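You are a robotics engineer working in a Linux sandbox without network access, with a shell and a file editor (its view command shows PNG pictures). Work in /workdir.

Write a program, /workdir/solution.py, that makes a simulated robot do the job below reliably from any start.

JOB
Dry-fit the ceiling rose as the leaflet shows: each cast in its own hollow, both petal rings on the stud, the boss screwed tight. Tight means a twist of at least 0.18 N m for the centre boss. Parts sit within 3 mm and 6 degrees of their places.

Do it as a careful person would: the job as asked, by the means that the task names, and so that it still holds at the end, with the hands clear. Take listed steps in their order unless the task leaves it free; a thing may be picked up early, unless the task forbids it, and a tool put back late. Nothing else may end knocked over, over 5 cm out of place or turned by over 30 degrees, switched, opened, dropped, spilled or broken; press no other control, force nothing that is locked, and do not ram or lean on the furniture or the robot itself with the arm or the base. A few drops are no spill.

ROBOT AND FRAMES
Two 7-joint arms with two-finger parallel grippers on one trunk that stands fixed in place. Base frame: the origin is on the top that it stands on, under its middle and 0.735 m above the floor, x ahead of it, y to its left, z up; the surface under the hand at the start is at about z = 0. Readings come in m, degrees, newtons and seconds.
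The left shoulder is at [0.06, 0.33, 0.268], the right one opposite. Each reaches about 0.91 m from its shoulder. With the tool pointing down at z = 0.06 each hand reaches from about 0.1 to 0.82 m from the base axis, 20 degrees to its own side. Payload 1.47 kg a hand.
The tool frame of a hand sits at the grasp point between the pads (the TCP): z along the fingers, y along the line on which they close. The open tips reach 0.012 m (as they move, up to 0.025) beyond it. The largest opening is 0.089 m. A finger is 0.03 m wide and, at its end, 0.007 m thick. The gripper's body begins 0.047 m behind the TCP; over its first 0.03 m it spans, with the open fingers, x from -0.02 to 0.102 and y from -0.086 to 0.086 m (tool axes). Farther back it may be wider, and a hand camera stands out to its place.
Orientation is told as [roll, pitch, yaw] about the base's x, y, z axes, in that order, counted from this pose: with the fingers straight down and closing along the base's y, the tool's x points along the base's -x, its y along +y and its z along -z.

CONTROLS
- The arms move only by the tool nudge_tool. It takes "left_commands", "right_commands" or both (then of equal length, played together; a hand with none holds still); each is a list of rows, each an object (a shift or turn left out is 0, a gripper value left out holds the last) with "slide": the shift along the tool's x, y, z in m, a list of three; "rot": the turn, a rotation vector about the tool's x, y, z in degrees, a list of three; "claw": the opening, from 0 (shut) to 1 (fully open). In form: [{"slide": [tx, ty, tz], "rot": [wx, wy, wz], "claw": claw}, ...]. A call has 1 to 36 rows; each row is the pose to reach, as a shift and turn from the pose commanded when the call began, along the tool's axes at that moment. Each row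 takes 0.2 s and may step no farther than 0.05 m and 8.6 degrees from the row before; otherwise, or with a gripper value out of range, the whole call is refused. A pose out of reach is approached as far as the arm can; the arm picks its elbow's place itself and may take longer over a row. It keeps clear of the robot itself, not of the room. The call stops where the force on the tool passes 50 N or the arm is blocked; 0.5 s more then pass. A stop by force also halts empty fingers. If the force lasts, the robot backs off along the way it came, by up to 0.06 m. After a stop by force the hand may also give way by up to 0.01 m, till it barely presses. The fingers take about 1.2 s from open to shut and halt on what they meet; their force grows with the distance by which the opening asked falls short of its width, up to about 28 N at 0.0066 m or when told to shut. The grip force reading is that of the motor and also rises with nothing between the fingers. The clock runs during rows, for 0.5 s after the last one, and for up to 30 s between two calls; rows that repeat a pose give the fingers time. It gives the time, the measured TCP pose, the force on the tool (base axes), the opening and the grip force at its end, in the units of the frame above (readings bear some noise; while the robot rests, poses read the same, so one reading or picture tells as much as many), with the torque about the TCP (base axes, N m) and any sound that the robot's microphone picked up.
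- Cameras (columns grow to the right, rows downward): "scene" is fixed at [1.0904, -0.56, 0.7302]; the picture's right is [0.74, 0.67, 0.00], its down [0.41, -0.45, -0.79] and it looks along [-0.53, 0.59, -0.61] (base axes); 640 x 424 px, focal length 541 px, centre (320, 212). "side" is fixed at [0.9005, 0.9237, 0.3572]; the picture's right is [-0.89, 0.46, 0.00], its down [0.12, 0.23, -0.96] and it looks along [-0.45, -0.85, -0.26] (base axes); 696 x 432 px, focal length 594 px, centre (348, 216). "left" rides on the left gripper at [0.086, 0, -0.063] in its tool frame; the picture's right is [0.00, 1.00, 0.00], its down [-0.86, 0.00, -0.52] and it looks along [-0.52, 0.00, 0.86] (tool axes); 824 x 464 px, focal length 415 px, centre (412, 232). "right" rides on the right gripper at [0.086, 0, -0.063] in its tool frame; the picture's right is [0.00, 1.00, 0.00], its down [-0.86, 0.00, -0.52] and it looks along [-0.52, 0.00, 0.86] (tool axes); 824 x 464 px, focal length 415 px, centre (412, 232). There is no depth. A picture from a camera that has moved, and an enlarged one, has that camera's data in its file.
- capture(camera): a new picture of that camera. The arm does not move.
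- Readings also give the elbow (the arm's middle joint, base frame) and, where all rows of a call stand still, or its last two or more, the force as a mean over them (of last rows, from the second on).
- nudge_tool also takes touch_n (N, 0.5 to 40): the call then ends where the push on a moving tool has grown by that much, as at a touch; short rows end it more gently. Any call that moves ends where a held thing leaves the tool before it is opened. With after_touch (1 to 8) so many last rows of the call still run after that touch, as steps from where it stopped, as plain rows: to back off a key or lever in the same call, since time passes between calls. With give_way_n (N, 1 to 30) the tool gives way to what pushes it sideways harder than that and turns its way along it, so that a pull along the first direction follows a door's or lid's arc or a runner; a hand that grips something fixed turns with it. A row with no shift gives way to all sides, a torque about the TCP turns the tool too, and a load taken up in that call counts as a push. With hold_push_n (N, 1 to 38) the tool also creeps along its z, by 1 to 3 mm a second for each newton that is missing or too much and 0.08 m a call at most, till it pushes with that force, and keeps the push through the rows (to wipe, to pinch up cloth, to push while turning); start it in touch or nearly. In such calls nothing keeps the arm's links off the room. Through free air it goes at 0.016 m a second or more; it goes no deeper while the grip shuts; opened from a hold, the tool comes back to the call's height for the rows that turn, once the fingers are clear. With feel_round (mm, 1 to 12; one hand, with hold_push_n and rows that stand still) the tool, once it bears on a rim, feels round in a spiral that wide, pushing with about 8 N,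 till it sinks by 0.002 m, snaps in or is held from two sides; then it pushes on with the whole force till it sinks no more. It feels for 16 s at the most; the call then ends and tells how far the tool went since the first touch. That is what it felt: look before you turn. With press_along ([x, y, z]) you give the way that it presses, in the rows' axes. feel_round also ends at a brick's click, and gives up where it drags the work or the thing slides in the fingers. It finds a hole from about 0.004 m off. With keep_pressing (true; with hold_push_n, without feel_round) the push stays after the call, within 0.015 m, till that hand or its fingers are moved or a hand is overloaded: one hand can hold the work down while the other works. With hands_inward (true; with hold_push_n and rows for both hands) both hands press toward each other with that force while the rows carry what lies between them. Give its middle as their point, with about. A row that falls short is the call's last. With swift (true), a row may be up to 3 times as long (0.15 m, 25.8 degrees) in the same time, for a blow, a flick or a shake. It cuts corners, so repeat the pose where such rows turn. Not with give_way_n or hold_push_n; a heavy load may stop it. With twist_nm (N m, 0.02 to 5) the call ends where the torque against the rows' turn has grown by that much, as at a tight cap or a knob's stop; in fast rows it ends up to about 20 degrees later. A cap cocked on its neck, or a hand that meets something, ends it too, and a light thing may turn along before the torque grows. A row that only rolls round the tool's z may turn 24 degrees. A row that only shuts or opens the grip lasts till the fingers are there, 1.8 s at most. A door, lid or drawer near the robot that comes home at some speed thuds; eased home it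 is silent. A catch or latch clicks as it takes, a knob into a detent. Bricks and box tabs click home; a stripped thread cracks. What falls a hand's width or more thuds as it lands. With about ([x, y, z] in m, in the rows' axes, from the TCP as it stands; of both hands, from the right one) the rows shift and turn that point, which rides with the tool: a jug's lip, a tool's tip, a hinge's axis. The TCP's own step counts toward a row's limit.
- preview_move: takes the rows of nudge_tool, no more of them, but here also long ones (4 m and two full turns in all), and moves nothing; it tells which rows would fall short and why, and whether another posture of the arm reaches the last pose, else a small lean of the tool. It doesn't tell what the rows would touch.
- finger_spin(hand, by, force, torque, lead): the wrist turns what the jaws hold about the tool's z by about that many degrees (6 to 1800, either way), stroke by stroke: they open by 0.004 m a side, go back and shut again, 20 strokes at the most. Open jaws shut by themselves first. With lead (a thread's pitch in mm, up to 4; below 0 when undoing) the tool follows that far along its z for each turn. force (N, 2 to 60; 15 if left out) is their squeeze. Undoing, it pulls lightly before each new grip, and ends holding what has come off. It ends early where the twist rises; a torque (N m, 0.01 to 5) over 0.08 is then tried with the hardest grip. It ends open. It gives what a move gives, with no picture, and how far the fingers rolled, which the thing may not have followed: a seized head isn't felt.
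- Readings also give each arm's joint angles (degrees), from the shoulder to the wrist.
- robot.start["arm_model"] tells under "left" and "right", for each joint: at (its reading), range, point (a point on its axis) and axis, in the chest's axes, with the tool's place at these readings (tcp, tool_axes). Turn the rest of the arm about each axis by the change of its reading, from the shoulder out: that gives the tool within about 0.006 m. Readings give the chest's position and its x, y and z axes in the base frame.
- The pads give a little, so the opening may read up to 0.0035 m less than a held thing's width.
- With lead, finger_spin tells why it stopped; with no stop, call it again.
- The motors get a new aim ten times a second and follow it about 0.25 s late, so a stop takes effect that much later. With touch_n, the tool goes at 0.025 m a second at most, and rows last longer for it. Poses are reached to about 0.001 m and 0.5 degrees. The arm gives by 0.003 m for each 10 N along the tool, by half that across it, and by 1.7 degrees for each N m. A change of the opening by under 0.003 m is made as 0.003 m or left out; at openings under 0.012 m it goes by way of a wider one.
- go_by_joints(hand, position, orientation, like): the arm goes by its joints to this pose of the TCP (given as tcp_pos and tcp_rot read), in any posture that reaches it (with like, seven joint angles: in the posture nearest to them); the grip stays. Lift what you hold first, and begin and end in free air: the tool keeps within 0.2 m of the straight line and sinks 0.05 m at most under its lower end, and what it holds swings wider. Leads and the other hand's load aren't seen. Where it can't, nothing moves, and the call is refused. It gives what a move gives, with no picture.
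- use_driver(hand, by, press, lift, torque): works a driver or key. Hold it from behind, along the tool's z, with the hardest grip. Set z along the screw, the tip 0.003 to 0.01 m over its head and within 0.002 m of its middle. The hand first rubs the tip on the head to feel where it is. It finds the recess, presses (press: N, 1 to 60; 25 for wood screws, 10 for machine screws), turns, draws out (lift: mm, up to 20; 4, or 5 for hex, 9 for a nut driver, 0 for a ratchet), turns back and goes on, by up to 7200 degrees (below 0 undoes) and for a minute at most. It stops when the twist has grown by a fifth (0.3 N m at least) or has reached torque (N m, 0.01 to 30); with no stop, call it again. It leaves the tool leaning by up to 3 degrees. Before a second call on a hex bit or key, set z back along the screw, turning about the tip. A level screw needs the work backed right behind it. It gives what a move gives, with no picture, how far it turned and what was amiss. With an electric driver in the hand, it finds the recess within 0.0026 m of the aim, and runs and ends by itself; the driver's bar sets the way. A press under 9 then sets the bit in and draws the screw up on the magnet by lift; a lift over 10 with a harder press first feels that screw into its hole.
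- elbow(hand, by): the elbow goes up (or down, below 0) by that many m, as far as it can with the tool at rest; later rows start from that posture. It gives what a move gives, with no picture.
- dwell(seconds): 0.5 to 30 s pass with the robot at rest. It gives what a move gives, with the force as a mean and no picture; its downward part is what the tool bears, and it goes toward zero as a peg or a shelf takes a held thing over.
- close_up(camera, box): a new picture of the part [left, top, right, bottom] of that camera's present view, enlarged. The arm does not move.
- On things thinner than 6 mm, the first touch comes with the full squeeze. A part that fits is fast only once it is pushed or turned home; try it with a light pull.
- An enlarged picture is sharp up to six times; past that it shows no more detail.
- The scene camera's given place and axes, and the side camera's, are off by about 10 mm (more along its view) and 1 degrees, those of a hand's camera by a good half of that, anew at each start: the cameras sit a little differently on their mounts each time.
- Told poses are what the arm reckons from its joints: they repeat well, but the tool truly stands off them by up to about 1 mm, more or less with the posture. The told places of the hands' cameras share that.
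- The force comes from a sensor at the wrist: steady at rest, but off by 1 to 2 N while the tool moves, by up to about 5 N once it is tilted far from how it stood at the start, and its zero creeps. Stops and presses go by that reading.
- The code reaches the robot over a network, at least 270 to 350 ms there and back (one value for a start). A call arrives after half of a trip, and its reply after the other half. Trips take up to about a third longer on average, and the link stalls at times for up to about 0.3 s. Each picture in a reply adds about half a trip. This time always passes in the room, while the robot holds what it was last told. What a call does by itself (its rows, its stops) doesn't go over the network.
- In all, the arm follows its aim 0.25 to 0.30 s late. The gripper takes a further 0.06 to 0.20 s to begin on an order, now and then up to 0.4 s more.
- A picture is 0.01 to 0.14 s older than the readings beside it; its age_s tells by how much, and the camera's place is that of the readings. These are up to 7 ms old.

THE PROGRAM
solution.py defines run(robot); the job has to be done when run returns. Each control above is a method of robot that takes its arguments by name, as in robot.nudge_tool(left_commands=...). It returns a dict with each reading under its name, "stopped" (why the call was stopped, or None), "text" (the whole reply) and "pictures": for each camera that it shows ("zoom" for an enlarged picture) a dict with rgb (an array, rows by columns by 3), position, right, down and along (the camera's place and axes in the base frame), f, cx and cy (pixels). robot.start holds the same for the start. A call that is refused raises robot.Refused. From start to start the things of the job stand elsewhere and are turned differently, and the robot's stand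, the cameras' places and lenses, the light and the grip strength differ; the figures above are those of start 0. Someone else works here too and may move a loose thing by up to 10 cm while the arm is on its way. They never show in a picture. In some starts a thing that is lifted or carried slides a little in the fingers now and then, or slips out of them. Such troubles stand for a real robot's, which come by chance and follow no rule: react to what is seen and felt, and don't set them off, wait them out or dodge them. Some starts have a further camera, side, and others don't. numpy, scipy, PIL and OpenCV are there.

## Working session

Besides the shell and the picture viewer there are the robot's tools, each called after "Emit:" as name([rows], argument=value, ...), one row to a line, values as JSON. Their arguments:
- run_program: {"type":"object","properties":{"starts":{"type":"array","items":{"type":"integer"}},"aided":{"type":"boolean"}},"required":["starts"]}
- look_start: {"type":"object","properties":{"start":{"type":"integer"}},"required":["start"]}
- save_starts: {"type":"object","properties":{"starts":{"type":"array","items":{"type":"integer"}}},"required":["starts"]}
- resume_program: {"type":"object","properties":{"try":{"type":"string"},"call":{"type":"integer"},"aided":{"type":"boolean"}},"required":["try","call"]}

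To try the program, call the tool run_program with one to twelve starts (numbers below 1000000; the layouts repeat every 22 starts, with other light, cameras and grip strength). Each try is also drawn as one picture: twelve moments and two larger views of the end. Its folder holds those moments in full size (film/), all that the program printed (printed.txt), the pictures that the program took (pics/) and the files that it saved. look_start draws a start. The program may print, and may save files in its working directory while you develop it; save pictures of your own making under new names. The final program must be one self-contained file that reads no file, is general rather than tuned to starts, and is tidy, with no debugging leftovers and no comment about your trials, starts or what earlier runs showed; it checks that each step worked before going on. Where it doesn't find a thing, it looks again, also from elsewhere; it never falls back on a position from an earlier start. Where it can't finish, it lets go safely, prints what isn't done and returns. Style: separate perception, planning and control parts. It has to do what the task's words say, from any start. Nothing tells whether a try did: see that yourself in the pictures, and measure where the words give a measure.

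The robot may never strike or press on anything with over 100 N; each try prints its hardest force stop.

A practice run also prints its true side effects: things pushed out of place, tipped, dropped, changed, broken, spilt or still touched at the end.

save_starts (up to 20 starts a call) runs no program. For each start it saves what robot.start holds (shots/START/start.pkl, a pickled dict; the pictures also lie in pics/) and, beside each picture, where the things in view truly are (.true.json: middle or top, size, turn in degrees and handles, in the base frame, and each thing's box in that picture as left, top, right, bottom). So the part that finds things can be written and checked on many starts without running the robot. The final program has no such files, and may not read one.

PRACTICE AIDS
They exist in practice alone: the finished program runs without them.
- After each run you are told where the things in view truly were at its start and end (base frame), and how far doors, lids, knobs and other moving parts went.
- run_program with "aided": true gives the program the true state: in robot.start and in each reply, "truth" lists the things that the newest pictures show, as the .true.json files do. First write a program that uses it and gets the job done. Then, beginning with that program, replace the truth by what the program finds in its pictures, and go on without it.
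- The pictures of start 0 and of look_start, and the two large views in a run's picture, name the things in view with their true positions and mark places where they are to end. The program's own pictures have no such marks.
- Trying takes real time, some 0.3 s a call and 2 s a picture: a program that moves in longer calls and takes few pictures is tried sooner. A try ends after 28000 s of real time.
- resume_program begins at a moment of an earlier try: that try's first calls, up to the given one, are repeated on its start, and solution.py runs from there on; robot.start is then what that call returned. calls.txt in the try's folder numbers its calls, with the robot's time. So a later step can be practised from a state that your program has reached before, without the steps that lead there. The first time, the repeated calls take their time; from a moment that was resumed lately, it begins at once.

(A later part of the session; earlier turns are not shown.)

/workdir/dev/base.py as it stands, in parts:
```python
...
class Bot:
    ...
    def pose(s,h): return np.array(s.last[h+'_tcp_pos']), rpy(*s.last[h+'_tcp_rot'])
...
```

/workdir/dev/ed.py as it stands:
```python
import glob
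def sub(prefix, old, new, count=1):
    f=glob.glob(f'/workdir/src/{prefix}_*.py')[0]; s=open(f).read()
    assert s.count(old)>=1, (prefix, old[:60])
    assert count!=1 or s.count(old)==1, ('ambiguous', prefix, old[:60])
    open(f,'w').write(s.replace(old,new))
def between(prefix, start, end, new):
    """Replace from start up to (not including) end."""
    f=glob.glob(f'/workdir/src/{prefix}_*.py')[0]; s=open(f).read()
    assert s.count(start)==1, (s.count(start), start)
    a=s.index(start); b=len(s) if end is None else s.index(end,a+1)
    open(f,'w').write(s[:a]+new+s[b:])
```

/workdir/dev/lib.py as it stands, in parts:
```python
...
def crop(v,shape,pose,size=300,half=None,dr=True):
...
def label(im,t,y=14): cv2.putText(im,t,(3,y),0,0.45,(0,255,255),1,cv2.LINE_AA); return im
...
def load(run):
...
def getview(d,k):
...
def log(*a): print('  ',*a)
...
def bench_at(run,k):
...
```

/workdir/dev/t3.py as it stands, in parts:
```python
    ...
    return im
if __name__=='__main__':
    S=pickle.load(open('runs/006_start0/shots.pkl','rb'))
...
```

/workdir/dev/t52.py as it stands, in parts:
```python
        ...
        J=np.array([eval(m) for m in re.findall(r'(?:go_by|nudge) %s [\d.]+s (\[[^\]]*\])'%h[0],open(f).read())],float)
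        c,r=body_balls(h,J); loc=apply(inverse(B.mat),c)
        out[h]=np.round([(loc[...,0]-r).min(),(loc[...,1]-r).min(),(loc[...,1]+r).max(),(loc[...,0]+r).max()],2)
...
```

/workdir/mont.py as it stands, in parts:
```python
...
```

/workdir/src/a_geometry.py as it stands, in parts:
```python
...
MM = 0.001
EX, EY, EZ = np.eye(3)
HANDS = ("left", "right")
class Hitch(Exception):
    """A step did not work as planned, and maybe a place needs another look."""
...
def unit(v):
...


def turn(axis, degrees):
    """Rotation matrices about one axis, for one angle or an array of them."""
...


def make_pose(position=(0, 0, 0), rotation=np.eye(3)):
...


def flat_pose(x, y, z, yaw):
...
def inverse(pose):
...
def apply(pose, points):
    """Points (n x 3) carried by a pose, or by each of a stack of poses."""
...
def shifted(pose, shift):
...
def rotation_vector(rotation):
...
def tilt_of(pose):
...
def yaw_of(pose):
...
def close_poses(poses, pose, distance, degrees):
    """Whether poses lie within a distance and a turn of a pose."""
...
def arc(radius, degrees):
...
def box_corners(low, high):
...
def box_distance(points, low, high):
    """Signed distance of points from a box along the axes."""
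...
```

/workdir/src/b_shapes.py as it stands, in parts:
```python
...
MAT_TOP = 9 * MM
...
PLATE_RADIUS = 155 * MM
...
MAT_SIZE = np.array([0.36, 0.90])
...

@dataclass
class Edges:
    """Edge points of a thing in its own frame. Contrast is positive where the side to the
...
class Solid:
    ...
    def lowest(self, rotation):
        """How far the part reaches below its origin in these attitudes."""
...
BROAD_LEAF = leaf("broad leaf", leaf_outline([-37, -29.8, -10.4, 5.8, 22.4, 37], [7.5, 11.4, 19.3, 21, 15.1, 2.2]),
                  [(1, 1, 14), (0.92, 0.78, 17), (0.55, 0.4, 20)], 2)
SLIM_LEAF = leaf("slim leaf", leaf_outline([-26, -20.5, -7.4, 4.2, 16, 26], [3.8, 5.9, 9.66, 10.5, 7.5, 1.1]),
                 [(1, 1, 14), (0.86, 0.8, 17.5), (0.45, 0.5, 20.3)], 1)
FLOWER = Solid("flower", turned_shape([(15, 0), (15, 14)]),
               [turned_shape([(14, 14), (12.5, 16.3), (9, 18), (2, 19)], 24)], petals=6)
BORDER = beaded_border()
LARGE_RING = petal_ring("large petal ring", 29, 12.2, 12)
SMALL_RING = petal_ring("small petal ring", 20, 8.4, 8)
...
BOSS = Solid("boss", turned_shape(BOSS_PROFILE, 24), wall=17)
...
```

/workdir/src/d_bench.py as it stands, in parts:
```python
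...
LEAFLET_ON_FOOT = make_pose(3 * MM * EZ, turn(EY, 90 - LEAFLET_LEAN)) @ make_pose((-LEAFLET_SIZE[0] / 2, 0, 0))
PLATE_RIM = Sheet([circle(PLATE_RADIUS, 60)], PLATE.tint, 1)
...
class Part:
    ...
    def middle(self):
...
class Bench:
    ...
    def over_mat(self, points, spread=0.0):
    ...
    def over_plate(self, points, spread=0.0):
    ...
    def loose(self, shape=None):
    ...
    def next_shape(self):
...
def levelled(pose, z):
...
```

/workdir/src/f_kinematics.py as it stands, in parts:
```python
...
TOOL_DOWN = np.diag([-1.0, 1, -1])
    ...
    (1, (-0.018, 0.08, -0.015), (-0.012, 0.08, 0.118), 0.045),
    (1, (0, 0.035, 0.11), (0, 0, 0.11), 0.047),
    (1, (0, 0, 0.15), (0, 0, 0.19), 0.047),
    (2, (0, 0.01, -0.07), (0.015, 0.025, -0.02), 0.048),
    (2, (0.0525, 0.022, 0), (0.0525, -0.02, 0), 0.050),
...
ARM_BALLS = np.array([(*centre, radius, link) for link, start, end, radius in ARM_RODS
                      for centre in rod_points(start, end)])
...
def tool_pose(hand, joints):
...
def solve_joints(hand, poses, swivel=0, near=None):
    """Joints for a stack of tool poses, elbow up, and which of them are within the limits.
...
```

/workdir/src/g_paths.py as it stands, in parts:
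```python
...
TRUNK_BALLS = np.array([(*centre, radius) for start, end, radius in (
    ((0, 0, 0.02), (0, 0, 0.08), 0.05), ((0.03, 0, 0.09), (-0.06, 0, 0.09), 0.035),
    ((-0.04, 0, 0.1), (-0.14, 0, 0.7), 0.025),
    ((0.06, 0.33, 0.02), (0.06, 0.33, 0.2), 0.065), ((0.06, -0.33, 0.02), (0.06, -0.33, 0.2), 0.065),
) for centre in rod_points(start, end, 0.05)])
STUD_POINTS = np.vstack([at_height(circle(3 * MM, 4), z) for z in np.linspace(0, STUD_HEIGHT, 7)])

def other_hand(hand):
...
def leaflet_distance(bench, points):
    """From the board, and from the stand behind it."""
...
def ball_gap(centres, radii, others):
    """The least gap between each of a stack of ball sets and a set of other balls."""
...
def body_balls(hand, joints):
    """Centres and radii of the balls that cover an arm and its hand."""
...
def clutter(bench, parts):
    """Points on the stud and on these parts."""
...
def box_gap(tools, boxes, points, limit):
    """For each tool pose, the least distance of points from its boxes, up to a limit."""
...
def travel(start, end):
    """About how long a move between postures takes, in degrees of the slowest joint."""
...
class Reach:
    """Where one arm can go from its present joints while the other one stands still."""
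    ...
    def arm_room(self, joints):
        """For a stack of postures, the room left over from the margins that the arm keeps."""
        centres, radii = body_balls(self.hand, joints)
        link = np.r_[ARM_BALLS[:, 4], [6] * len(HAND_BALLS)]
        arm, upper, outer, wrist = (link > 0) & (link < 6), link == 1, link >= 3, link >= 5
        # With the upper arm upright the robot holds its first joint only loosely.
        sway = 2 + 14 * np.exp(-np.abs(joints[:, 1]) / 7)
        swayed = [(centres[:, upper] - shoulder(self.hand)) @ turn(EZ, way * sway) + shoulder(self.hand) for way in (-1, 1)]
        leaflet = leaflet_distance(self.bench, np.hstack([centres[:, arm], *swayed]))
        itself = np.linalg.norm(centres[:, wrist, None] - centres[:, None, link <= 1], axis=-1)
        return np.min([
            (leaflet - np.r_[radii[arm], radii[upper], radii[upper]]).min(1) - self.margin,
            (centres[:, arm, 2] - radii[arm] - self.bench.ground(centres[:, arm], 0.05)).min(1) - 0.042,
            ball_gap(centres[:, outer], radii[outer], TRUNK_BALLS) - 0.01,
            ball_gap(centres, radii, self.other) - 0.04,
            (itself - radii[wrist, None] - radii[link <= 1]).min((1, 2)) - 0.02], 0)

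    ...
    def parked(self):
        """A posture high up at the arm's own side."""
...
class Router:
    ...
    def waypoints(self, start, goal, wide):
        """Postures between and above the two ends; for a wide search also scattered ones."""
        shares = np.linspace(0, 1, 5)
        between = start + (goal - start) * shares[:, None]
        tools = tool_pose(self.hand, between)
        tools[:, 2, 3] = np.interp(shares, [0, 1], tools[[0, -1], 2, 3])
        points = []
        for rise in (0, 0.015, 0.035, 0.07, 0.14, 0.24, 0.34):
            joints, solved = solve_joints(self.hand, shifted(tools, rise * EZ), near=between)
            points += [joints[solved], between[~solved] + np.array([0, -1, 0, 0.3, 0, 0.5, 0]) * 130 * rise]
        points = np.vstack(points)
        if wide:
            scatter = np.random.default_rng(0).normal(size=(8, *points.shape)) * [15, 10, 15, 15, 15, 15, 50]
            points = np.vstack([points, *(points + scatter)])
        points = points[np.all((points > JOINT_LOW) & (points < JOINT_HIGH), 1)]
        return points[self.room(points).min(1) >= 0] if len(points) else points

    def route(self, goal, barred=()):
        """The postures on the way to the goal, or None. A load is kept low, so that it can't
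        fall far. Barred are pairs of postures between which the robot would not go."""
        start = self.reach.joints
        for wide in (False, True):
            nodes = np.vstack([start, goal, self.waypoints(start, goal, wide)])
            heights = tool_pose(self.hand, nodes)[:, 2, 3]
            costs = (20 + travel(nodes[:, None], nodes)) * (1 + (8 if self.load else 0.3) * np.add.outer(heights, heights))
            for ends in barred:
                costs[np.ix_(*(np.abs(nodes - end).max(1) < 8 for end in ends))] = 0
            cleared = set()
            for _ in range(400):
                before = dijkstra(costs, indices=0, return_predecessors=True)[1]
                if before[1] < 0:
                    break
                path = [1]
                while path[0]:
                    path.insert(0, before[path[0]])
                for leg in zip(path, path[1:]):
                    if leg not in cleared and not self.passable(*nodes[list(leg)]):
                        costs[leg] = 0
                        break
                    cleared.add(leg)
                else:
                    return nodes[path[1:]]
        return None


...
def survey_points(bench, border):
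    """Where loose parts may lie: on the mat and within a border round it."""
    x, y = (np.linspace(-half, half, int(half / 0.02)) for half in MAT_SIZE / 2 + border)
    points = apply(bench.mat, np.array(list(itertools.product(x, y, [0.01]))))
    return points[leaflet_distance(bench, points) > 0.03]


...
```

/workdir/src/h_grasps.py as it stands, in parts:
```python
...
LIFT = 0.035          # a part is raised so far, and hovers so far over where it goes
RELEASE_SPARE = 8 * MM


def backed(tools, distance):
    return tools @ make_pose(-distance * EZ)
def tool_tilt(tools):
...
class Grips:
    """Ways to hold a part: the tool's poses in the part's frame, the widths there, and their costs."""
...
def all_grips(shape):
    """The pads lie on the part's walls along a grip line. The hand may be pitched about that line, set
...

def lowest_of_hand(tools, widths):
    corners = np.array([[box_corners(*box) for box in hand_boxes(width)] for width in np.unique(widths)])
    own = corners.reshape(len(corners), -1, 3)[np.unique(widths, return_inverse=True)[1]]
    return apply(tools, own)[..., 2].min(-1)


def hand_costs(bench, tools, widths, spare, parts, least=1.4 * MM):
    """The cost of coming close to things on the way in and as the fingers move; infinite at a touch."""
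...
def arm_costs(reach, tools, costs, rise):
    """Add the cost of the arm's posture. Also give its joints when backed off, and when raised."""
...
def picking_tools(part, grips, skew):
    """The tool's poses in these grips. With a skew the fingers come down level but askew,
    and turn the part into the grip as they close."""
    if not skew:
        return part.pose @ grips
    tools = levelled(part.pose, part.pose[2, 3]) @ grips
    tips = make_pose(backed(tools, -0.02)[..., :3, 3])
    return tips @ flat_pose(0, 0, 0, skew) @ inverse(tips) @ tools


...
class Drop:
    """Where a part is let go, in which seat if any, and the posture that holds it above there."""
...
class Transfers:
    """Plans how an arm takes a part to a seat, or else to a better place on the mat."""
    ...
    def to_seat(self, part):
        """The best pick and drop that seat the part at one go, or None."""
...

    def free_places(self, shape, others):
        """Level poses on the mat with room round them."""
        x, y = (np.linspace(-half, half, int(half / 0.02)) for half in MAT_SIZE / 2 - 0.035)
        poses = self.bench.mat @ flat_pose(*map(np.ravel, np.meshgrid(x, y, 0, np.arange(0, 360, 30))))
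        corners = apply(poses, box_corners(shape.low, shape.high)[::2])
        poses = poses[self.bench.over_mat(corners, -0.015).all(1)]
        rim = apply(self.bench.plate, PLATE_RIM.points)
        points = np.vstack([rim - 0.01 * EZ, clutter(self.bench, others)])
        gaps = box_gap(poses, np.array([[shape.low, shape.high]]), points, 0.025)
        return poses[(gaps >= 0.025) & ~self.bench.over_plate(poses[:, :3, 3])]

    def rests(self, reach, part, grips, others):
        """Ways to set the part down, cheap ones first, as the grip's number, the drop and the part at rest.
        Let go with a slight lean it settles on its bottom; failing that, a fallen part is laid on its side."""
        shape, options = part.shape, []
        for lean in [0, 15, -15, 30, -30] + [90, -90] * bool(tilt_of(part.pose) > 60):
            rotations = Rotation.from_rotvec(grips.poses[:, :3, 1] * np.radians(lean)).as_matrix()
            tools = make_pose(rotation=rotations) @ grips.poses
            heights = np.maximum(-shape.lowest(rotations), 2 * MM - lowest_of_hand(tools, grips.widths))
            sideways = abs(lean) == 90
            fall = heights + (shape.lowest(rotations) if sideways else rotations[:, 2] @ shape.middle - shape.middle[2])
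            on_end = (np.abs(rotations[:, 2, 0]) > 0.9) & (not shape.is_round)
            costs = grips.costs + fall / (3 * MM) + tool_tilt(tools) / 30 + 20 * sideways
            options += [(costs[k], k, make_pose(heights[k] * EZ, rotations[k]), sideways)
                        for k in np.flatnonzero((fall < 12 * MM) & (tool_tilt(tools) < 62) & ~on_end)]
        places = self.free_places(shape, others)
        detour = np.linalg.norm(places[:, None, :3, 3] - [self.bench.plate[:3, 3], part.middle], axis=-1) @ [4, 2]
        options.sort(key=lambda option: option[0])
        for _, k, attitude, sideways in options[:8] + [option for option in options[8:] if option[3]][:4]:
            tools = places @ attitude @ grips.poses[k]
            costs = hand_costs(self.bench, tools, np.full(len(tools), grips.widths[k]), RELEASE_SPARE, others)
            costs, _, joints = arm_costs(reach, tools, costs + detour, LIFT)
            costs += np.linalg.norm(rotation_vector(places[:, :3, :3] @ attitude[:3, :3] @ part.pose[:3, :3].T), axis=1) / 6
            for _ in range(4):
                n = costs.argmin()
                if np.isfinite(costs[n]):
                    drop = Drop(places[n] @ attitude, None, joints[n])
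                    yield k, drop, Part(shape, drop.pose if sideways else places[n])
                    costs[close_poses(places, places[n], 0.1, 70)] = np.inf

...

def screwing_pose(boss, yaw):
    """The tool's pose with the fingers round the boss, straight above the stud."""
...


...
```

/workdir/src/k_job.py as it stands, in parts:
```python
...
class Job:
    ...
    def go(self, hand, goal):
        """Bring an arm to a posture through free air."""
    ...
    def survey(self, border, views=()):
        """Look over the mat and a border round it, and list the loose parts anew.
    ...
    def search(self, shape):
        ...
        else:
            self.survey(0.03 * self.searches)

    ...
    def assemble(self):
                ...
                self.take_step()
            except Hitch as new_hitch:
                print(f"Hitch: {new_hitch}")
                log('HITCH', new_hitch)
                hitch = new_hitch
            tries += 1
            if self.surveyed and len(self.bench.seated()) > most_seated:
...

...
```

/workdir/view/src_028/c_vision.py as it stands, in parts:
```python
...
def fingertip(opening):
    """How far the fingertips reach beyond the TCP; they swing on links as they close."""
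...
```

```bash
cd /workdir; sed -i 's/^        c,r=body_balls(h,J)/        if not len(J): out[h]=None; continue\n        c,r=body_balls(h,J)/' dev/t52.py; python dev/t52.py
```

```text
025_start8 0 [-0.58 -0.1   0.41  0.08] None
026_start1 0 [-0.59 -0.36  0.65  0.25] [-0.61 -0.55  0.46  0.33]
026_start10 0 [-0.58 -0.16  0.62  0.26] [-0.62 -0.67  0.43  0.29]
026_start11 45 [-0.29 -0.21  0.87  0.48] [-0.62 -0.5   0.6   0.3 ]
026_start12 0 [-0.58 -0.33  0.62  0.22] [-0.61 -0.64  0.45  0.26]
026_start13 0 [-0.58 -0.37  0.7   0.26] [-0.58 -0.65  0.41  0.29]
026_start15 0 [-0.58 -0.35  0.62  0.3 ] [-0.63 -0.52  0.45  0.29]
026_start16 0 [-0.59 -0.37  0.62  0.25] [-0.6  -0.53  0.44  0.25]
026_start17 0 [-0.59 -0.37  0.62  0.29] [-0.61 -0.53  0.41  0.3 ]
026_start3 0 [-0.59 -0.37  0.65  0.26] [-0.61 -0.65  0.45  0.3 ]
026_start4 0 [-0.58 -0.33  0.72  0.29] [-0.6  -0.56  0.46  0.26]
026_start5 0 [-0.59 -0.37  0.64  0.27] [-0.61 -0.66  0.41  0.29]
026_start9 0 [-0.61 -0.25  0.72  0.29] [-0.62 -0.59  0.53  0.29]
027_start6 45 [-0.24 -0.16  0.78  0.45] [-0.58 -0.57  0.3   0.12]
029_start11 45 [-0.29 -0.21  0.87  0.48] [-0.58 -0.52  0.6   0.29]
029_start14 0 [-0.61 -0.37  0.62  0.27] [-0.61 -0.64  0.41  0.29]
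029_start19 0 [-0.6  -0.37  0.65  0.29] [-0.62 -0.53  0.43  0.26]
029_start20 45 [-0.33 -0.22  0.87  0.48] [-0.58 -0.55  0.54  0.29]
029_start21 0 [-0.6  -0.15  0.63  0.35] [-0.61 -0.68  0.46  0.34]
029_start6 45 [-0.26 -0.12  0.84  0.45] [-0.64 -0.52  0.51  0.34]
030_start25 0 [-0.62 -0.41  1.09  0.41] [-0.61 -0.8   0.52  0.43]
[0.0041 0.0178]
0.011721355840148238 [0.    0.    0.11  0.047 1.   ]
```

```bash
cd /workdir; cat > dev/t53.py <<'E'
exec(open('/workdir/dev/lib.py').read())
import re
for run in ('030_start29','011_start7','026_start9','030_start31','026_start3'):
    B=load(run)['B']; m=inverse(B.mat)@B.leaflet; print(run,B.mat[:2,3],B.leaflet[:2,3],m[:2,3],yaw_of(m))
B=load('030_start29')['B']
for J in ([41,64,0,48,-44,110,132.],[36,56,0,68,-45,98,137.],[25,55,3,32,-21,119,141.]):
    c,r=body_balls('left',np.array(J)); g=leaflet_distance(B,c)-r
    for k in np.argsort(g)[:4]: print(round(g[k]*1000),ARM_BALLS[k],c[k].round(3), apply(inverse(B.leaflet@LEAFLET_ON_FOOT),c[k][None])[0].round(3))
    print()
# smallest gaps reached without contact, per ball
best={}
for f in sorted(glob.glob('runs/02[6-9]_*/log.txt')+glob.glob('runs/030*/log.txt')):
    B=load(f.split('/')[1])['B']
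    for h in HANDS:
        J=np.array([eval(m) for m in re.findall(r'(?:go_by|nudge) %s [\d.]+s (\[[^\]]*\])'%h[0],open(f).read())],float)
        if not len(J): continue
        c,r=body_balls(h,J); g=(leaflet_distance(B,c)-r)[:,:len(ARM_BALLS)]
        for k in range(len(ARM_BALLS)):
            i=g[:,k].argmin(); best.setdefault(k,[]).append((round(g[i,k]*1000),f.split('/')[1],h[0],J[i,:4].tolist()))
for k in best:
    b=sorted(best[k])[:2]
    if b[0][0]<25: print(ARM_BALLS[k],b)
E
python dev/t53.py
```

```text
030_start29 [ 0.5013 -0.06  ] [0.2841 0.0316] [-0.2173  0.0914] -1.9188316428285495
011_start7 [ 0.5004 -0.0612] [0.2832 0.0297] [-0.2168  0.0919] -1.9147476563726755
026_start9 [ 0.4996 -0.1613] [ 0.2691 -0.0502] [-0.2307  0.1105] 4.2620594794558775
030_start31 [ 0.5007 -0.1618] [ 0.268 -0.052] [-0.2328  0.1098] 4.564901669442259
026_start3 [ 0.5022 -0.0605] [ 0.2886 -0.012 ] [-0.2137  0.0485] -2.273284752479215
12 [0.    0.    0.11  0.047 1.   ] [0.135 0.265 0.316] [-0.2    0.228  0.02 ]
14 [0.    0.035 0.11  0.047 1.   ] [0.112 0.239 0.316] [-0.211  0.201  0.001]
20 [0.012 0.08  0.118 0.045 1.   ] [0.092 0.197 0.309] [-0.214  0.158 -0.019]
27 [0.    0.    0.15  0.047 1.   ] [0.162 0.242 0.334] [-0.201  0.206  0.053]

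26 [0.    0.035 0.11  0.047 1.   ] [0.113 0.248 0.33 ] [-0.222  0.21   0.009]
29 [0.    0.    0.11  0.047 1.   ] [0.134 0.276 0.33 ] [-0.212  0.239  0.026]
29 [0.0135 0.08   0.0848 0.045  1.    ] [0.076 0.22  0.304] [-0.218  0.181 -0.035]
29 [0.012 0.08  0.118 0.045 1.   ] [0.098 0.204 0.324] [-0.224  0.166 -0.006]

15 [0.0135 0.08   0.0848 0.045  1.    ] [0.096 0.225 0.306] [-0.209  0.187 -0.017]
21 [0.012 0.08  0.118 0.045 1.   ] [0.12  0.214 0.326] [-0.215  0.176  0.014]
23 [0.015  0.08   0.0515 0.045  1.    ] [0.072 0.236 0.285] [-0.204  0.197 -0.048]
25 [0.    0.035 0.11  0.047 1.   ] [0.127 0.26  0.331] [-0.217  0.223  0.021]

[0.    0.03  0.    0.058 0.   ] [(13, '026_start4', 'r', [8.0, 26.0, -39.0, 127.0]), (20, '026_start9', 'r', [1.0, 29.0, -40.0, 120.0])]
[ 0.018  0.08  -0.015  0.045  1.   ] [(8, '029_start19', 'r', [19.0, -30.0, -28.0, 105.0]), (9, '026_start4', 'r', [8.0, 26.0, -39.0, 127.0])]
[0.0165 0.08   0.0183 0.045  1.    ] [(-2, '026_start4', 'r', [8.0, 26.0, -39.0, 127.0]), (4, '026_start9', 'r', [1.0, 29.0, -40.0, 120.0])]
[0.015  0.08   0.0515 0.045  1.    ] [(8, '029_start19', 'r', [21.0, 38.0, 2.0, 94.0]), (9, '026_start16', 'r', [26.0, 43.0, -38.0, 110.0])]
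[0.0135 0.08   0.0848 0.045  1.    ] [(9, '029_start21', 'r', [36.0, 57.0, 2.0, 37.0]), (10, '030_start23', 'r', [16.0, 51.0, 0.0, 62.0])]
[0.012 0.08  0.118 0.045 1.   ] [(8, '030_start29', 'r', [34.0, 68.0, 0.0, 34.0]), (12, '026_start12', 'l', [38.0, 60.0, 3.0, 43.0])]
[-0.018  0.08  -0.015  0.045  1.   ] [(11, '029_start21', 'r', [-32.0, 34.0, 0.0, 98.0]), (12, '026_start3', 'r', [-33.0, 29.0, -1.0, 99.0])]
[-0.0165  0.08    0.0183  0.045   1.    ] [(15, '029_start21', 'r', [-27.0, -20.0, 0.0, 158.0]), (16, '026_start12', 'r', [-52.0, -28.0, 1.0, 142.0])]
[-0.015   0.08    0.0515  0.045   1.    ] [(21, '029_start21', 'r', [-54.0, -33.0, -3.0, 146.0]), (28, '026_start12', 'r', [-52.0, -28.0, 1.0, 142.0])]
[0.    0.035 0.11  0.047 1.   ] [(12, '029_start6', 'r', [-20.0, 63.0, 1.0, 55.0]), (13, '027_start6', 'r', [-8.0, 70.0, 0.0, 32.0])]
[0.    0.    0.11  0.047 1.   ] [(-3, '027_start6', 'r', [-8.0, 70.0, 0.0, 32.0]), (6, '029_start20', 'r', [-16.0, 65.0, -1.0, 48.0])]
[0.    0.    0.15  0.047 1.   ] [(14, '026_start12', 'r', [64.0, 70.0, -2.0, 53.0]), (15, '027_start6', 'r', [-8.0, 70.0, 0.0, 32.0])]
[0.    0.    0.17  0.047 1.   ] [(18, '026_start12', 'r', [64.0, 70.0, -2.0, 53.0]), (20, '029_start11', 'r', [-10.0, 71.0, 2.0, 47.0])]
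[0.    0.    0.19  0.047 1.   ] [(23, '026_start12', 'r', [64.0, 70.0, -2.0, 53.0]), (27, '030_start31', 'l', [67.0, 72.0, 0.0, 40.0])]
[0.0525 0.022  0.     0.05   2.    ] [(14, '026_start16', 'l', [67.0, 69.0, 2.0, 40.0]), (14, '030_start26', 'l', [75.0, 69.0, 4.0, 34.0])]
[0.0525 0.001  0.     0.05   2.    ] [(12, '030_start26', 'l', [75.0, 69.0, 4.0, 34.0]), (21, '026_start16', 'l', [67.0, 69.0, 2.0, 40.0])]
[ 0.0525 -0.02    0.      0.05    2.    ] [(16, '030_start26', 'l', [75.0, 69.0, 4.0, 34.0]), (31, '026_start16', 'l', [67.0, 69.0, 2.0, 40.0])]
[ 0.    -0.06  -0.07   0.042  4.   ] [(12, '029_start11', 'r', [-16.0, 63.0, -29.0, 58.0]), (44, '029_start6', 'r', [-6.0, 19.0, 0.0, 148.0])]
[ 0.    -0.06  -0.04   0.046  4.   ] [(3, '029_start11', 'r', [-16.0, 63.0, -29.0, 58.0]), (30, '029_start6', 'r', [-6.0, 19.0, 0.0, 148.0])]
[ 0.    -0.06  -0.02   0.046  4.   ] [(4, '029_start11', 'r', [-16.0, 63.0, -29.0, 58.0]), (23, '029_start6', 'r', [-6.0, 19.0, 0.0, 148.0])]
[ 0.    -0.06   0.     0.046  4.   ] [(12, '029_start11', 'r', [-16.0, 63.0, -29.0, 58.0]), (16, '029_start6', 'r', [-6.0, 19.0, 0.0, 148.0])]
[0.   0.   0.   0.05 5.  ] [(23, '030_start31', 'l', [75.0, 53.0, 0.0, 72.0]), (32, '030_start23', 'r', [63.0, 20.0, 3.0, 127.0])]
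[-0.038  0.     0.     0.05   5.   ] [(19, '030_start23', 'r', [63.0, 20.0, 3.0, 127.0]), (42, '030_start31', 'l', [66.0, 52.0, 12.0, 72.0])]
[-0.076  0.     0.     0.05   5.   ] [(6, '030_start23', 'r', [63.0, 20.0, 3.0, 127.0]), (48, '029_start6', 'r', [-22.0, 38.0, -1.0, 103.0])]
[-0.076  0.     0.04   0.048  5.   ] [(19, '030_start23', 'r', [63.0, 20.0, 3.0, 127.0]), (49, '030_start31', 'l', [66.0, 52.0, 12.0, 72.0])]
```

```bash
cd /workdir; cat > dev/t54.py <<'E'
exec(open('/workdir/dev/lib.py').read())
def log(*a): pass
d=load('030_start23'); B=d['B']
L=open('/workdir/runs/030_start23/log.txt').read().split('\n')
i=max(i for i,l in enumerate(L) if 'CHAOS' in l); ids=[int(l.split()[-2]) for l in L[i:] if ' view ' in l][:6]; print(ids)
ims=[]
for k in ids:
    v=getview(d,k); t=[t for t in d['shots'][k]['truth'] if 'boss' in t['name']]; print(k,t)
    ims.append(label(crop(v,BOSS,B.plate,440,half=.16,dr=False),str(k)))
cv2.imwrite('view/t54.png',np.hstack(ims[:3]))
E
python dev/t54.py
```

```text
[194, 195, 196, 197, 198, 199]
194 []
195 []
196 []
197 []
198 []
199 []
```

View /workdir/view/t54.png

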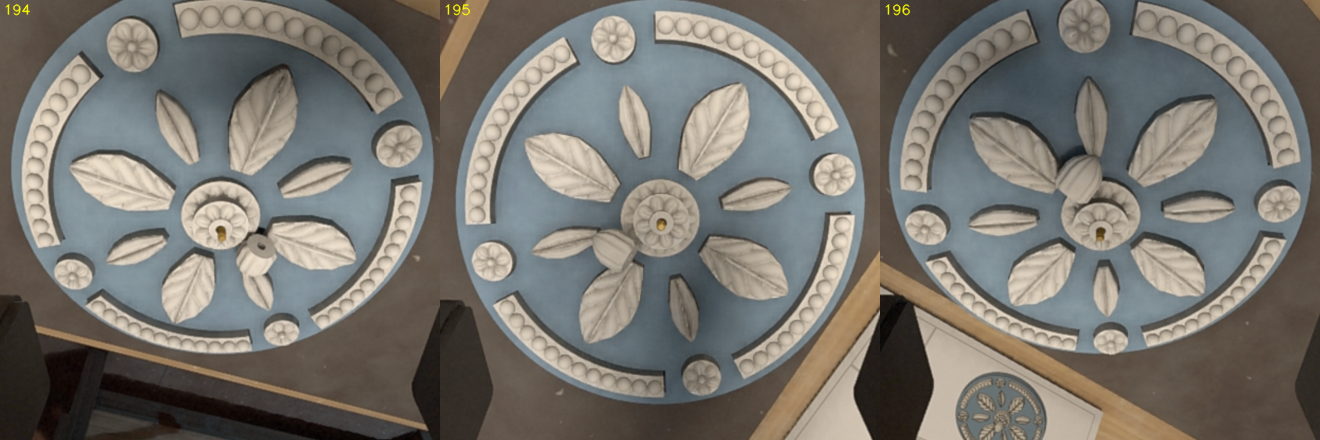

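```bash
cd /workdir; cp -r src view/src_030; cat > dev/e60.py <<'E'
exec(open('/workdir/dev/ed.py').read())
sub('f','''    (1, (0, 0.035, 0.11), (0, 0, 0.11), 0.047),
    (1, (0, 0, 0.15), (0, 0, 0.19), 0.047),
''','''    (1, (0.014, 0.035, 0.11), (-0.014, 0.035, 0.11), 0.047),
    (1, (0, 0, 0.11), (0, 0, 0.19), 0.047),
''')
sub('g','''STUD_POINTS =''','''ROOM = (-0.67, -0.72, -1), (1, 0.95, 2)  # in the mat's frame; walls may stand beyond the table's back and ends
STUD_POINTS =''')
sub('g','''            ball_gap(centres[:, outer], radii[outer], TRUNK_BALLS) - 0.01,
''','''            (-box_distance(apply(inverse(self.bench.mat), centres), *ROOM) - radii).min(1),
            ball_gap(centres[:, outer], radii[outer], TRUNK_BALLS) - 0.01,
''')
sub('g','''        points = []
        for rise in (0, 0.015, 0.035, 0.07, 0.14, 0.24, 0.34):
            joints, solved = solve_joints(self.hand, shifted(tools, rise * EZ), near=between)
''','''        points = []
        for rise, inward in itertools.product((0, 0.015, 0.035, 0.07, 0.14, 0.24, 0.34), (0, 0.07)[:1 + bool(self.load)]):
            shift = rise * EZ - inward * self.reach.bench.mat[:3, 0]
            joints, solved = solve_joints(self.hand, shifted(tools, shift), near=between)
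''')
sub('g','''        """The postures on the way to the goal, or None. A load is kept low, so that it can't
        fall far. Barred are pairs of postures between which the robot would not go."""''','''        """The postures on the way to the goal, or None. A load is kept low and off the table's front edge,
        so that it can't fall far. Barred are pairs of postures between which the robot would not go."""''')
sub('g','''            heights = tool_pose(self.hand, nodes)[:, 2, 3]
            costs = (20 + travel(nodes[:, None], nodes)) * (1 + (8 if self.load else 0.3) * np.add.outer(heights, heights))
''','''            forward, _, heights = (inverse(self.reach.bench.mat) @ tool_pose(self.hand, nodes))[:, :3, 3].T
            risks = 8 * heights + 40 * (forward - 0.6 * MAT_SIZE[0] / 2).clip(0) if self.load else 0.3 * heights
            costs = (20 + travel(nodes[:, None], nodes)) * (1 + np.add.outer(risks, risks))
''')
sub('g','''    points = apply(bench.mat, np.array(list(itertools.product(x, y, [0.01]))))
''','''    points = apply(bench.mat, np.array(list(itertools.product(x[x < MAT_SIZE[0] / 2 + 0.065], y, [0.01]))))
''')
sub('g','''    """Where loose parts may lie: on the mat and within a border round it."""''','''    """Where loose parts may lie: on the mat and within a border round it, as far as the table goes."""''')
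sub('k','self.survey(0.03 * self.searches)','self.survey(min(0.04 * self.searches, 0.24))')

sub('h','''RELEASE_SPARE = 8 * MM
''','''RELEASE_SPARE = 8 * MM
SKEWS = (0, 20, -20, 35, -35, 50, -50)
UPRIGHT, SIDEWAYS, AS_IT_LIES = range(3)  # how a part is set down on the mat
''')
sub('h','''def lowest_of_hand(''','''def pinches(part):
    """Grips from straight above on a part as it lies, in the ways in which the jaws come to rest on it."""
    ways = np.arange(0, 180, 6)
    points = (apply(part.pose, part.shape.points) - part.middle) @ turn(EZ, ways)
    across = np.where(np.abs(points[..., 1]) < 15 * MM, points[..., 0], np.nan)
    low, high = np.nanmin(across, 1), np.nanmax(across, 1)
    widths, rows = high - low, []
    for k in np.flatnonzero((widths <= np.roll(widths, 1)) & (widths <= np.roll(widths, -1))):
        centre = part.middle + turn(EZ, ways[k]) @ EX * (low[k] + high[k]) / 2
        for flip, aside, depth in itertools.product((-90, 90), np.array([0, 11, -11]) * MM, (4 * MM, MM)):
            rotation = turn(EZ, ways[k] + flip) @ TOOL_DOWN
            tool = make_pose(centre + rotation @ (-aside, 0, depth - fingertip(widths[k])), rotation)
            rows.append((inverse(part.pose) @ tool, widths[k], 40 * (abs(aside) + widths[k]) - 200 * depth))
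    return Grips(*map(np.array, zip(*rows)))


def lowest_of_hand(''')
sub('h','''    tools = levelled(part.pose, part.pose[2, 3]) @ grips
''','''    tools = (levelled(part.pose, part.pose[2, 3]) if part.shape is BORDER else part.pose) @ grips
''')
sub('h','''With a skew the fingers come down level but askew,
    and turn the part into the grip as they close."""''','''With a skew the fingers come down askew and turn
    the part into the grip as they close; a border that leans they also set level."""''')
between('h','    def rests(self','def screwing_pose','''    def rests(self, reach, part, grips, others, way=UPRIGHT):
        """Ways to set the part down, cheap ones first, as the grip's number, the drop and the part at rest."""
        shape, options = part.shape, []
        for rotations in release_attitudes(part, grips, way):
            tools = make_pose(rotation=rotations) @ grips.poses
            heights = np.maximum(-shape.lowest(rotations), 2 * MM - lowest_of_hand(tools, grips.widths))
            fall = heights + (rotations[:, 2] @ shape.middle - shape.middle[2] if way == UPRIGHT else shape.lowest(rotations))
            costs = grips.costs + fall / (3 * MM) + tool_tilt(tools) / 30
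            usable = (fall < 25 * MM) & (tool_tilt(tools) < 62) & (settles_upright(shape, rotations) | (way != UPRIGHT))
            usable &= shape.lowest(rotations) + shape.lowest(-rotations) > -0.06  # never on end
            options += [(costs[k], k, make_pose(heights[k] * EZ, rotations[k])) for k in np.flatnonzero(usable)]
        places = self.free_places(shape, others)
        detour = np.linalg.norm(places[:, None, :3, 3] - [self.bench.plate[:3, 3], part.middle], axis=-1) @ [4, 2]
        for _, k, attitude in sorted(options, key=lambda option: option[0])[:8 if way == UPRIGHT else 3]:
            tools = places @ attitude @ grips.poses[k]
            costs = hand_costs(self.bench, tools, np.full(len(tools), grips.widths[k]), RELEASE_SPARE, others)
            costs, _, joints = arm_costs(reach, tools, costs + detour, LIFT)
            costs += np.linalg.norm(rotation_vector(places[:, :3, :3] @ attitude[:3, :3] @ part.pose[:3, :3].T), axis=1) / 6
            for _ in range(4):
                n = costs.argmin()
                if np.isfinite(costs[n]):
                    drop = Drop(places[n] @ attitude, None, joints[n])
                    yield k, drop, Part(shape, places[n] if way == UPRIGHT or tilt_of(attitude) < 45 else drop.pose)
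                    costs[close_poses(places, places[n], 0.1, 70)] = np.inf

    def to_mat(self, part, ways=3):
        """A pick and a drop that bring the part to where it can be seated from. Failing that, a part that
        is upside down is laid on its side, and one that is hemmed in is moved into the open as it lies."""
        others, tilt = self.bench.others(part), tilt_of(part.pose)
        kinds = [(UPRIGHT, skew) for skew in (SKEWS if tilt < 45 and not part.shape.is_round else [0])]
        kinds += [(SIDEWAYS, 0)] * bool(tilt > 100) + [(AS_IT_LIES, skew) for skew in SKEWS]
        for way, skew in (kind for kind in kinds if kind[0] < ways):
            grips = pinches(part) if way == AS_IT_LIES else all_grips(part.shape)
            options = [(reach, *self.picks(reach, part, grips, skew)) for reach in self.reaches]
            for reach, grips, picks in sorted(options, key=lambda option: option[1].costs.min(initial=np.inf)):
                for k, drop, at_rest in self.rests(reach, part, grips, others, way) if picks else ():
                    afterwards = Transfers(replace(self.bench, parts=[*others, at_rest]), self.reaches)
                    if afterwards.to_seat(at_rest) or afterwards.to_mat(at_rest, way):
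                        return picks[k], drop
                if picks and way == AS_IT_LIES:
                    return None
        return None


''')
sub('h','''@dataclass
class Pick:''','''def release_attitudes(part, grips, way):
    """Stacks of attitudes, one for each grip, in which the part might be let go."""
    if way == AS_IT_LIES:
        return [np.tile(part.pose[:3, :3], (len(grips.poses), 1, 1))]
    leans = [90, -90] if way == SIDEWAYS else [0, 15, -15, 30, -30, 45, -45, 60, -60]
    return [Rotation.from_rotvec(grips.poses[:, :3, 1] * np.radians(lean)).as_matrix() for lean in leans]


def settles_upright(shape, rotations):
    """Whether a part that is let go in these attitudes tips back onto its bottom."""
    toes = (shape.corners - shape.middle)[(rotations[:, 2] @ shape.corners.T).argmin(1)]
    toward_lean = np.sum((rotations @ toes[..., None])[:, :2, 0] * unit(rotations[:, :2, 2]), 1)
    return (toward_lean > 3 * MM) | (rotations[:, 2, 2] > 0.99)


@dataclass
class Pick:''')
E
python dev/e60.py; cat > dev/t55.py <<'E'
exec(open('/workdir/dev/lib.py').read())
def log(*a): pass
def reaches(B):
    P={h:Reach(B,h,np.array([0,0,0,90,0,90,0.]),np.array([0,-30,0,60,0,90,0.])).parked() for h in HANDS}
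    return [Reach(B,h,P[h],P[other_hand(h)]) for h in HANDS]
def chain(B,p,verbose=True):
    R=reaches(B); out=[]
    for step in range(4):
        t=time.time(); T=Transfers(B,R); plan=T.to_seat(p) or T.to_mat(p)
        if not plan: out.append('NONE %.0fs'%(time.time()-t)); break
        pick,drop=plan; out.append('%s w%.0f sk%d t%.0f/%.0f ->%s lean %.0f %.0fs'%(pick.hand[0],pick.width*1e3,pick.skew,tool_tilt(pick.tool(p)),tool_tilt(drop.pose@pick.grip),drop.seat,tilt_of(drop.pose),time.time()-t))
        if drop.seat is not None: break
        up=settles_upright(p.shape,drop.pose[None,:3,:3])[0] and tilt_of(drop.pose)<65
        q=Part(p.shape,levelled(drop.pose,MAT_TOP) if up else drop.pose); B=replace(B,parts=B.others(p)+[q]); p=q
    return out
if __name__=='__main__':
  for run,ks in (('030_start25',[187]),('030_start26',[105]),('030_start31',[177,191,217])):
    for k in ks:
        B=bench_at(run,k); p=max(B.loose(B.next_shape()),key=lambda p:p.score); print(run,k,p.shape.name,round(tilt_of(p.pose)),chain(B,p))
E
python dev/t55.py
```

```text
030_start25 187 slim leaf 90 ['l w21 sk0 t0/0 ->None lean 90 1s', 'l w52 sk0 t5/60 ->None lean 30 0s', 'l w21 sk0 t0/0 ->2 lean 0 0s']
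030_start26 105 broad leaf 178 ['l w74 sk0 t47/45 ->None lean 90 1s', 'r w74 sk0 t60/30 ->0 lean 0 0s']
030_start31 177 slim leaf 8 ['l w52 sk0 t28/20 ->None lean 0 1s', 'r w21 sk0 t0/0 ->3 lean 0 0s']
030_start31 191 slim leaf 11 ['r w52 sk20 t11/0 ->None lean 0 1s', 'r w21 sk0 t0/0 ->3 lean 0 0s']
030_start31 217 slim leaf 0 ['l w52 sk0 t30/30 ->None lean 0 1s', 'r w21 sk0 t0/0 ->3 lean 0 0s']
```

```bash
cd /workdir; cat > dev/t56.py <<'E'
import sys
exec(open('/workdir/dev/t55.py').read().split("if __name__")[0])
rng=np.random.default_rng(int(sys.argv[1])); run=sys.argv[2]
C=pickle.load(open(f'/workdir/runs/{run}/checks.pkl','rb'))
stats={}
for shape,rolls in ((BROAD_LEAF,[0,90,180]),(SLIM_LEAF,[0,90,130,180]),(FLOWER,[0,90,160]),(BORDER,[0]),(LARGE_RING,[0,170]),(SMALL_RING,[0,170]),(BOSS,[0,90])):
    k=[k for k in C if bench_at(run,k).next_shape() is shape][0]
    for roll in rolls:
        res=[]
        while len(res)<int(sys.argv[3]):
            B=bench_at(run,k); B.parts.remove(B.loose(shape)[0])
            rot=turn(EZ,rng.uniform(0,360))@turn(EX,roll); a=rng.uniform(0,360); gap=rng.uniform(0,0.012)
            d=np.r_[arc(1,a),0]; pose=make_pose(B.plate[:3,3]*(1,1,0)+d*.3+EZ*(MAT_TOP-shape.lowest(rot)),rot)
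            while np.linalg.norm((apply(pose,shape.corners)-B.plate[:3,3])[:,:2],axis=1).min()>PLATE_RADIUS+gap: pose=shifted(pose,-d*.001)
            p=Part(shape,pose)
            if not B.over_mat(apply(pose,shape.corners)).all(): continue
            if box_gap(pose[None],np.array([[shape.low,shape.high]]),clutter(B,B.loose()),.01)[0]<0.002: continue
            B.parts.append(p); t=time.time(); c=chain(B,p); ok='NONE' not in c[-1] and 'None' not in c[-1]
            res.append(('%d'%len(c) if ok else 'X')+('s' if any('sk0' not in x and 'NONE' not in x for x in c) else '')+('(%.0fs)'%(time.time()-t) if time.time()-t>6 else ''))
        print(shape.name,roll,' '.join(res),flush=True)
E
(timeout 560 python dev/t56.py 1 029_start21 10 > view/o1.txt 2>&1 &) ; timeout 560 python dev/t56.py 2 029_start20 10 > view/o2.txt 2>&1; sleep 20; cat view/o1.txt; echo; cat view/o2.txt
```

```text
broad leaf 0 1 1 1 1 1 1 1 1 1 1
Traceback (most recent call last):
  File "/workdir/dev/t56.py", line 18, in <module>
    B.parts.append(p); t=time.time(); c=chain(B,p); ok='NONE' not in c[-1] and 'None' not in c[-1]
                                        ~~~~~^^^^^
  File "<string>", line 9, in chain
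  File "/workdir/src/h_grasps.py", line 273, in to_mat
    for k, drop, at_rest in self.rests(reach, part, grips, others, way) if picks else ():
                            ^^^^^^^^^^^^^^^^^^^^^^^^^^^^^^^^^^^^^^^^^^^^^^^^^^^^^^^^^^^^
  File "/workdir/src/h_grasps.py", line 257, in rests
    n = costs.argmin()
ValueError: attempt to get argmin of an empty sequence

broad leaf 0 1 1 1 1 1 1 1 1 1 1
Traceback (most recent call last):
  File "/workdir/dev/t56.py", line 18, in <module>
    B.parts.append(p); t=time.time(); c=chain(B,p); ok='NONE' not in c[-1] and 'None' not in c[-1]
                                        ~~~~~^^^^^
  File "<string>", line 9, in chain
  File "/workdir/src/h_grasps.py", line 273, in to_mat
    for k, drop, at_rest in self.rests(reach, part, grips, others, way) if picks else ():
                            ^^^^^^^^^^^^^^^^^^^^^^^^^^^^^^^^^^^^^^^^^^^^^^^^^^^^^^^^^^^^
  File "/workdir/src/h_grasps.py", line 257, in rests
    n = costs.argmin()
ValueError: attempt to get argmin of an empty sequence
```

```bash
cd /workdir; cat > dev/e61.py <<'E'
exec(open('/workdir/dev/ed.py').read())
between('h','    def free_places','    def rests','''    def free_places(self, part, others):
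        """Level poses for the part on the mat or on the table at its ends, and their costs: far or cramped ones cost more."""
        bench, shape = self.bench, part.shape
        x, y = np.arange(-5, 6) * 0.028, np.arange(-20, 21) * 0.028
        poses = bench.mat @ flat_pose(*map(np.ravel, np.meshgrid(x, y, 0, np.arange(0, 360, 30))))
        corners = apply(poses, box_corners(shape.low, shape.high)[::2])
        beside = ~bench.over_mat(corners, 0.015).any(1)
        poses[beside, 2, 3] = 0
        inside = apply(inverse(bench.mat), corners)[..., 0].max(1) < MAT_SIZE[0] / 2 - 0.025
        poses = poses[(bench.over_mat(corners, -0.01).all(1) | beside) & inside & ~bench.over_plate(poses[:, :3, 3])]
        points = np.vstack([apply(bench.plate, PLATE_RIM.points) - 0.01 * EZ, clutter(bench, others)])
        gaps = box_gap(poses, np.array([[shape.low, shape.high]]), points, 0.03)
        detour = np.linalg.norm(poses[:, None, :3, 3] - [bench.plate[:3, 3], part.middle], axis=-1) @ [4, 2]
        return poses[gaps > 0.012], (detour + (0.03 - gaps) * 150)[gaps > 0.012]

''')
sub('h','''        places = self.free_places(shape, others)
        detour = np.linalg.norm(places[:, None, :3, 3] - [self.bench.plate[:3, 3], part.middle], axis=-1) @ [4, 2]
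''','''        places, place_costs = self.free_places(part, others)
''')
sub('h','costs + detour, LIFT','costs + place_costs, LIFT')
sub('k','''            except Hitch as new_hitch:
                print(f"Hitch: {new_hitch}")
                log('HITCH', new_hitch)
                hitch = new_hitch
''','''            except (Hitch, ValueError) as trouble:  # the latter where a fit or a plan has nothing to work on
                print(f"Hitch: {trouble}")
                log('HITCH', repr(trouble))
                hitch = trouble if isinstance(trouble, Hitch) else Hitch(trouble)
''')
E
python dev/e61.py
(timeout 560 python dev/t56.py 1 029_start21 10 > view/o1.txt 2>&1 &) ; timeout 560 python dev/t56.py 2 029_start20 10 > view/o2.txt 2>&1; sleep 10; cat view/o1.txt; echo; cat view/o2.txt
```

```text
broad leaf 0 1 1 1 1 1 1 1 1 1 1
broad leaf 90 3 3 2 2 2 2 2 2 2 3
broad leaf 180 3 3 3 2 2 3 3 3 3 3
slim leaf 0 1 1 1 1 1 1 1 1 1 1
slim leaf 90 2 2 2 3 3 2 3s 3 2 2
slim leaf 130 3 4(11s) 4(11s) 4(11s) 4(12s) 4(11s) 3 4(11s) 3 4(13s)
slim leaf 180 3 3 3 4s(11s) 3 3 3(6s) 3 3(6s) 3
flower 0 1 1 1 1 1 1 1 1 1 1
flower 90 2(6s) 2(8s) 2(7s) 2(8s) 2(6s) 2(6s) 3(16s) 2(8s) 2(6s) 2(8s)
flower 160 4(29s) 3(17s) 3(14s) 3(16s) 4(26s) 3(17s) 3(15s) 3(18s) 3(18s) 3(16s)
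beaded border 0 1 1 1 1 1 1 1 1 1 1
large petal ring 0 1 1 1 1 1 1 1 1 1 1

broad leaf 0 1 1 1 1 1 1 1 1 1 1
broad leaf 90 2 2 2 2 2 2 2 2 2 2
broad leaf 180 3 3 4(8s) 4s(8s) 4(12s) 3 3 3 4(13s) 4(9s)
slim leaf 0 1 1 2s 1 1 1 1 1 1 1
slim leaf 90 3 2 2 3 2 3 3 3s 3 2
slim leaf 130 3 3 3 4(11s) 2 4s(10s) 3 4(11s) 2 4(10s)
slim leaf 180 4s(10s) 3 3 3 3 3 3 3 3 4(11s)
flower 0 1 1 1 1 1 1 1 1 1 1
flower 90 2 2(7s) 2 2 2(7s) 3s(14s) 2(7s) 2(7s) 3(13s) 3(11s)
flower 160 3(15s) 4(25s) 3(14s) 3(15s) 3(13s) 3(13s) 4(28s) 3(13s) 3(15s) 3(15s)
beaded border 0 1 1 1 1 1 1 1 2s(8s) 1 1
large petal ring 0 1 1 1 1 1 1 1 1 1 1
```

```bash
cd /workdir; pkill -f t56; cat > dev/t57.py <<'E'
import sys
exec(open('/workdir/dev/t55.py').read().split("if __name__")[0])
run='029_start21'; C=pickle.load(open(f'/workdir/runs/{run}/checks.pkl','rb'))
for shape,roll in ((LARGE_RING,170),(SMALL_RING,170),(SMALL_RING,180),(BOSS,90)):
    k=[k for k in C if bench_at(run,k).next_shape() is shape][0]
    B=bench_at(run,k); B.parts.remove(B.loose(shape)[0]); rot=turn(EZ,40)@turn(EX,roll)
    p=Part(shape,make_pose((.52,.25,MAT_TOP-shape.lowest(rot)),rot)); B.parts.append(p); R=reaches(B); T=Transfers(B,R)
    t=time.time(); g,picks=T.picks(R[0],p,all_grips(shape)); print(shape.name,len(all_grips(shape).costs),len(picks),'%.1fs'%(time.time()-t),np.unique(tool_tilt(g.poses).round()))
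    for way in (0,1):
        t=time.time(); r=list(T.rests(R[0],p,g,B.others(p),way)); print(' way',way,len(r),'%.1fs'%(time.time()-t),[(round(tilt_of(d.pose)),round(tool_tilt(d.pose@g.poses[k]))) for k,d,a in r[::4]])
    t=time.time(); print(' to_seat',T.to_seat(p) is not None,'%.1fs'%(time.time()-t))
E
python dev/t57.py
```

```text
large petal ring 4104 78 0.5s [120. 135. 150. 165.]
 way 0 0 0.3s []
 way 1 12 5.4s [(90, 60), (90, 60), (90, 60)]
 to_seat False 0.0s
small petal ring 4104 71 0.5s [120. 135. 150. 165.]
 way 0 0 0.3s []
 way 1 12 6.9s [(90, 30), (90, 30), (90, 45)]
 to_seat False 0.0s
small petal ring 4104 93 0.4s [120. 135. 150. 165.]
 way 0 0 0.3s []
 way 1 12 6.4s [(90, 30), (90, 30), (90, 30)]
 to_seat False 0.0s
boss 4608 35 0.4s [ 60.  75.  90. 105.]
 way 0 32 21.2s [(30, 60), (30, 45), (30, 60), (30, 60), (15, 60), (30, 60), (30, 60), (30, 60)]
 way 1 12 8.0s [(90, 0), (90, 0), (90, 0)]
 to_seat False 0.0s
```

```bash
cd /workdir; cat >> dev/t57.py <<'E'
    if shape is SMALL_RING:
        g=g[np.abs(tool_tilt(g.poses)-120)<1]
        for rotations in release_attitudes(p,g,0)[-2:]:
            tools = make_pose(rotation=rotations) @ g.poses
            heights = np.maximum(-shape.lowest(rotations), 2 * MM - lowest_of_hand(tools, g.widths))
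            print(tool_tilt(tools)[:6],heights[:6],settles_upright(shape,rotations)[:6],(rotations[:, 2] @ shape.middle)[:3], shape.middle)
        print(len(T.free_places(p,B.others(p))[0])); break
E
python dev/t57.py | tail -4
```

```text
 to_seat False 0.0s
[60. 60.] [0.0671 0.0671] [ True  True] [0.0033 0.0033] [0.     0.     0.0065]
[180. 180.] [0.1708 0.1708] [ True  True] [0.0033 0.0033] [0.     0.     0.0065]
2660
```

```bash
cd /workdir; cat > dev/e62.py <<'E'
exec(open('/workdir/dev/ed.py').read())
sub('h','''        return poses[gaps > 0.012], (detour + (0.03 - gaps) * 150)[gaps > 0.012]
''','''        costs = np.where(gaps > 0.012, detour + (0.03 - gaps) * 150, np.inf)
        best = np.argsort(costs)[:1000]
        return poses[best], costs[best]
''')
sub('h','''        kinds += [(SIDEWAYS, 0)] * bool(tilt > 100) + [(AS_IT_LIES, skew) for skew in SKEWS]
''','''        kinds += [(SIDEWAYS, 0)] * bool(tilt > 100 and part.shape.wall > 0.01) + [(AS_IT_LIES, skew) for skew in SKEWS]
''')
E
python dev/e62.py; sed -i 's/^for shape,rolls in (\(.*\)):$/for shape,rolls in (\1)[int(sys.argv[4]):]:/' dev/t56.py
(timeout 560 python dev/t56.py 1 029_start21 6 4 > view/o1.txt 2>&1 &) ; timeout 560 python dev/t56.py 2 029_start20 4 0 > view/o2.txt 2>&1; cat view/o1.txt; echo; cat view/o2.txt
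```

```text
large petal ring 0 1 1 1 1 1 1
large petal ring 170 X(21s) X(20s) X(21s) X(21s) X(21s) X(20s)
small petal ring 0 1 1 1 1 1 1
small petal ring 170 X(15s) X(21s) X(23s) X(24s) X(23s) X(22s)
boss 0 1 1 1 1 1 1
boss 90 3(9s) 2 2 2 3(10s) 2

broad leaf 0 1 1 1 1
broad leaf 90 2 2 3 2
broad leaf 180 4(10s) 3 3 3
slim leaf 0 1 1 1 1
slim leaf 90 3 3 2 3
slim leaf 130 4(9s) 3 4s(8s) 4s(9s)
slim leaf 180 3 4(10s) 3 3
flower 0 1 1 1 1
flower 90 3(13s) 2 3(12s) 2(7s)
flower 160 3(14s) 3(14s) 3(15s) 3(16s)
beaded border 0 1 1 1 1
large petal ring 0 1 1 1 1
large petal ring 170 X(22s) X(21s) X(21s) X(17s)
small petal ring 0 1 1 1 1
small petal ring 170 X(19s) X(22s) X(17s) X(21s)
boss 0 1 1 1 1
boss 90 2 3(7s) 3s(7s) 3(9s)
```

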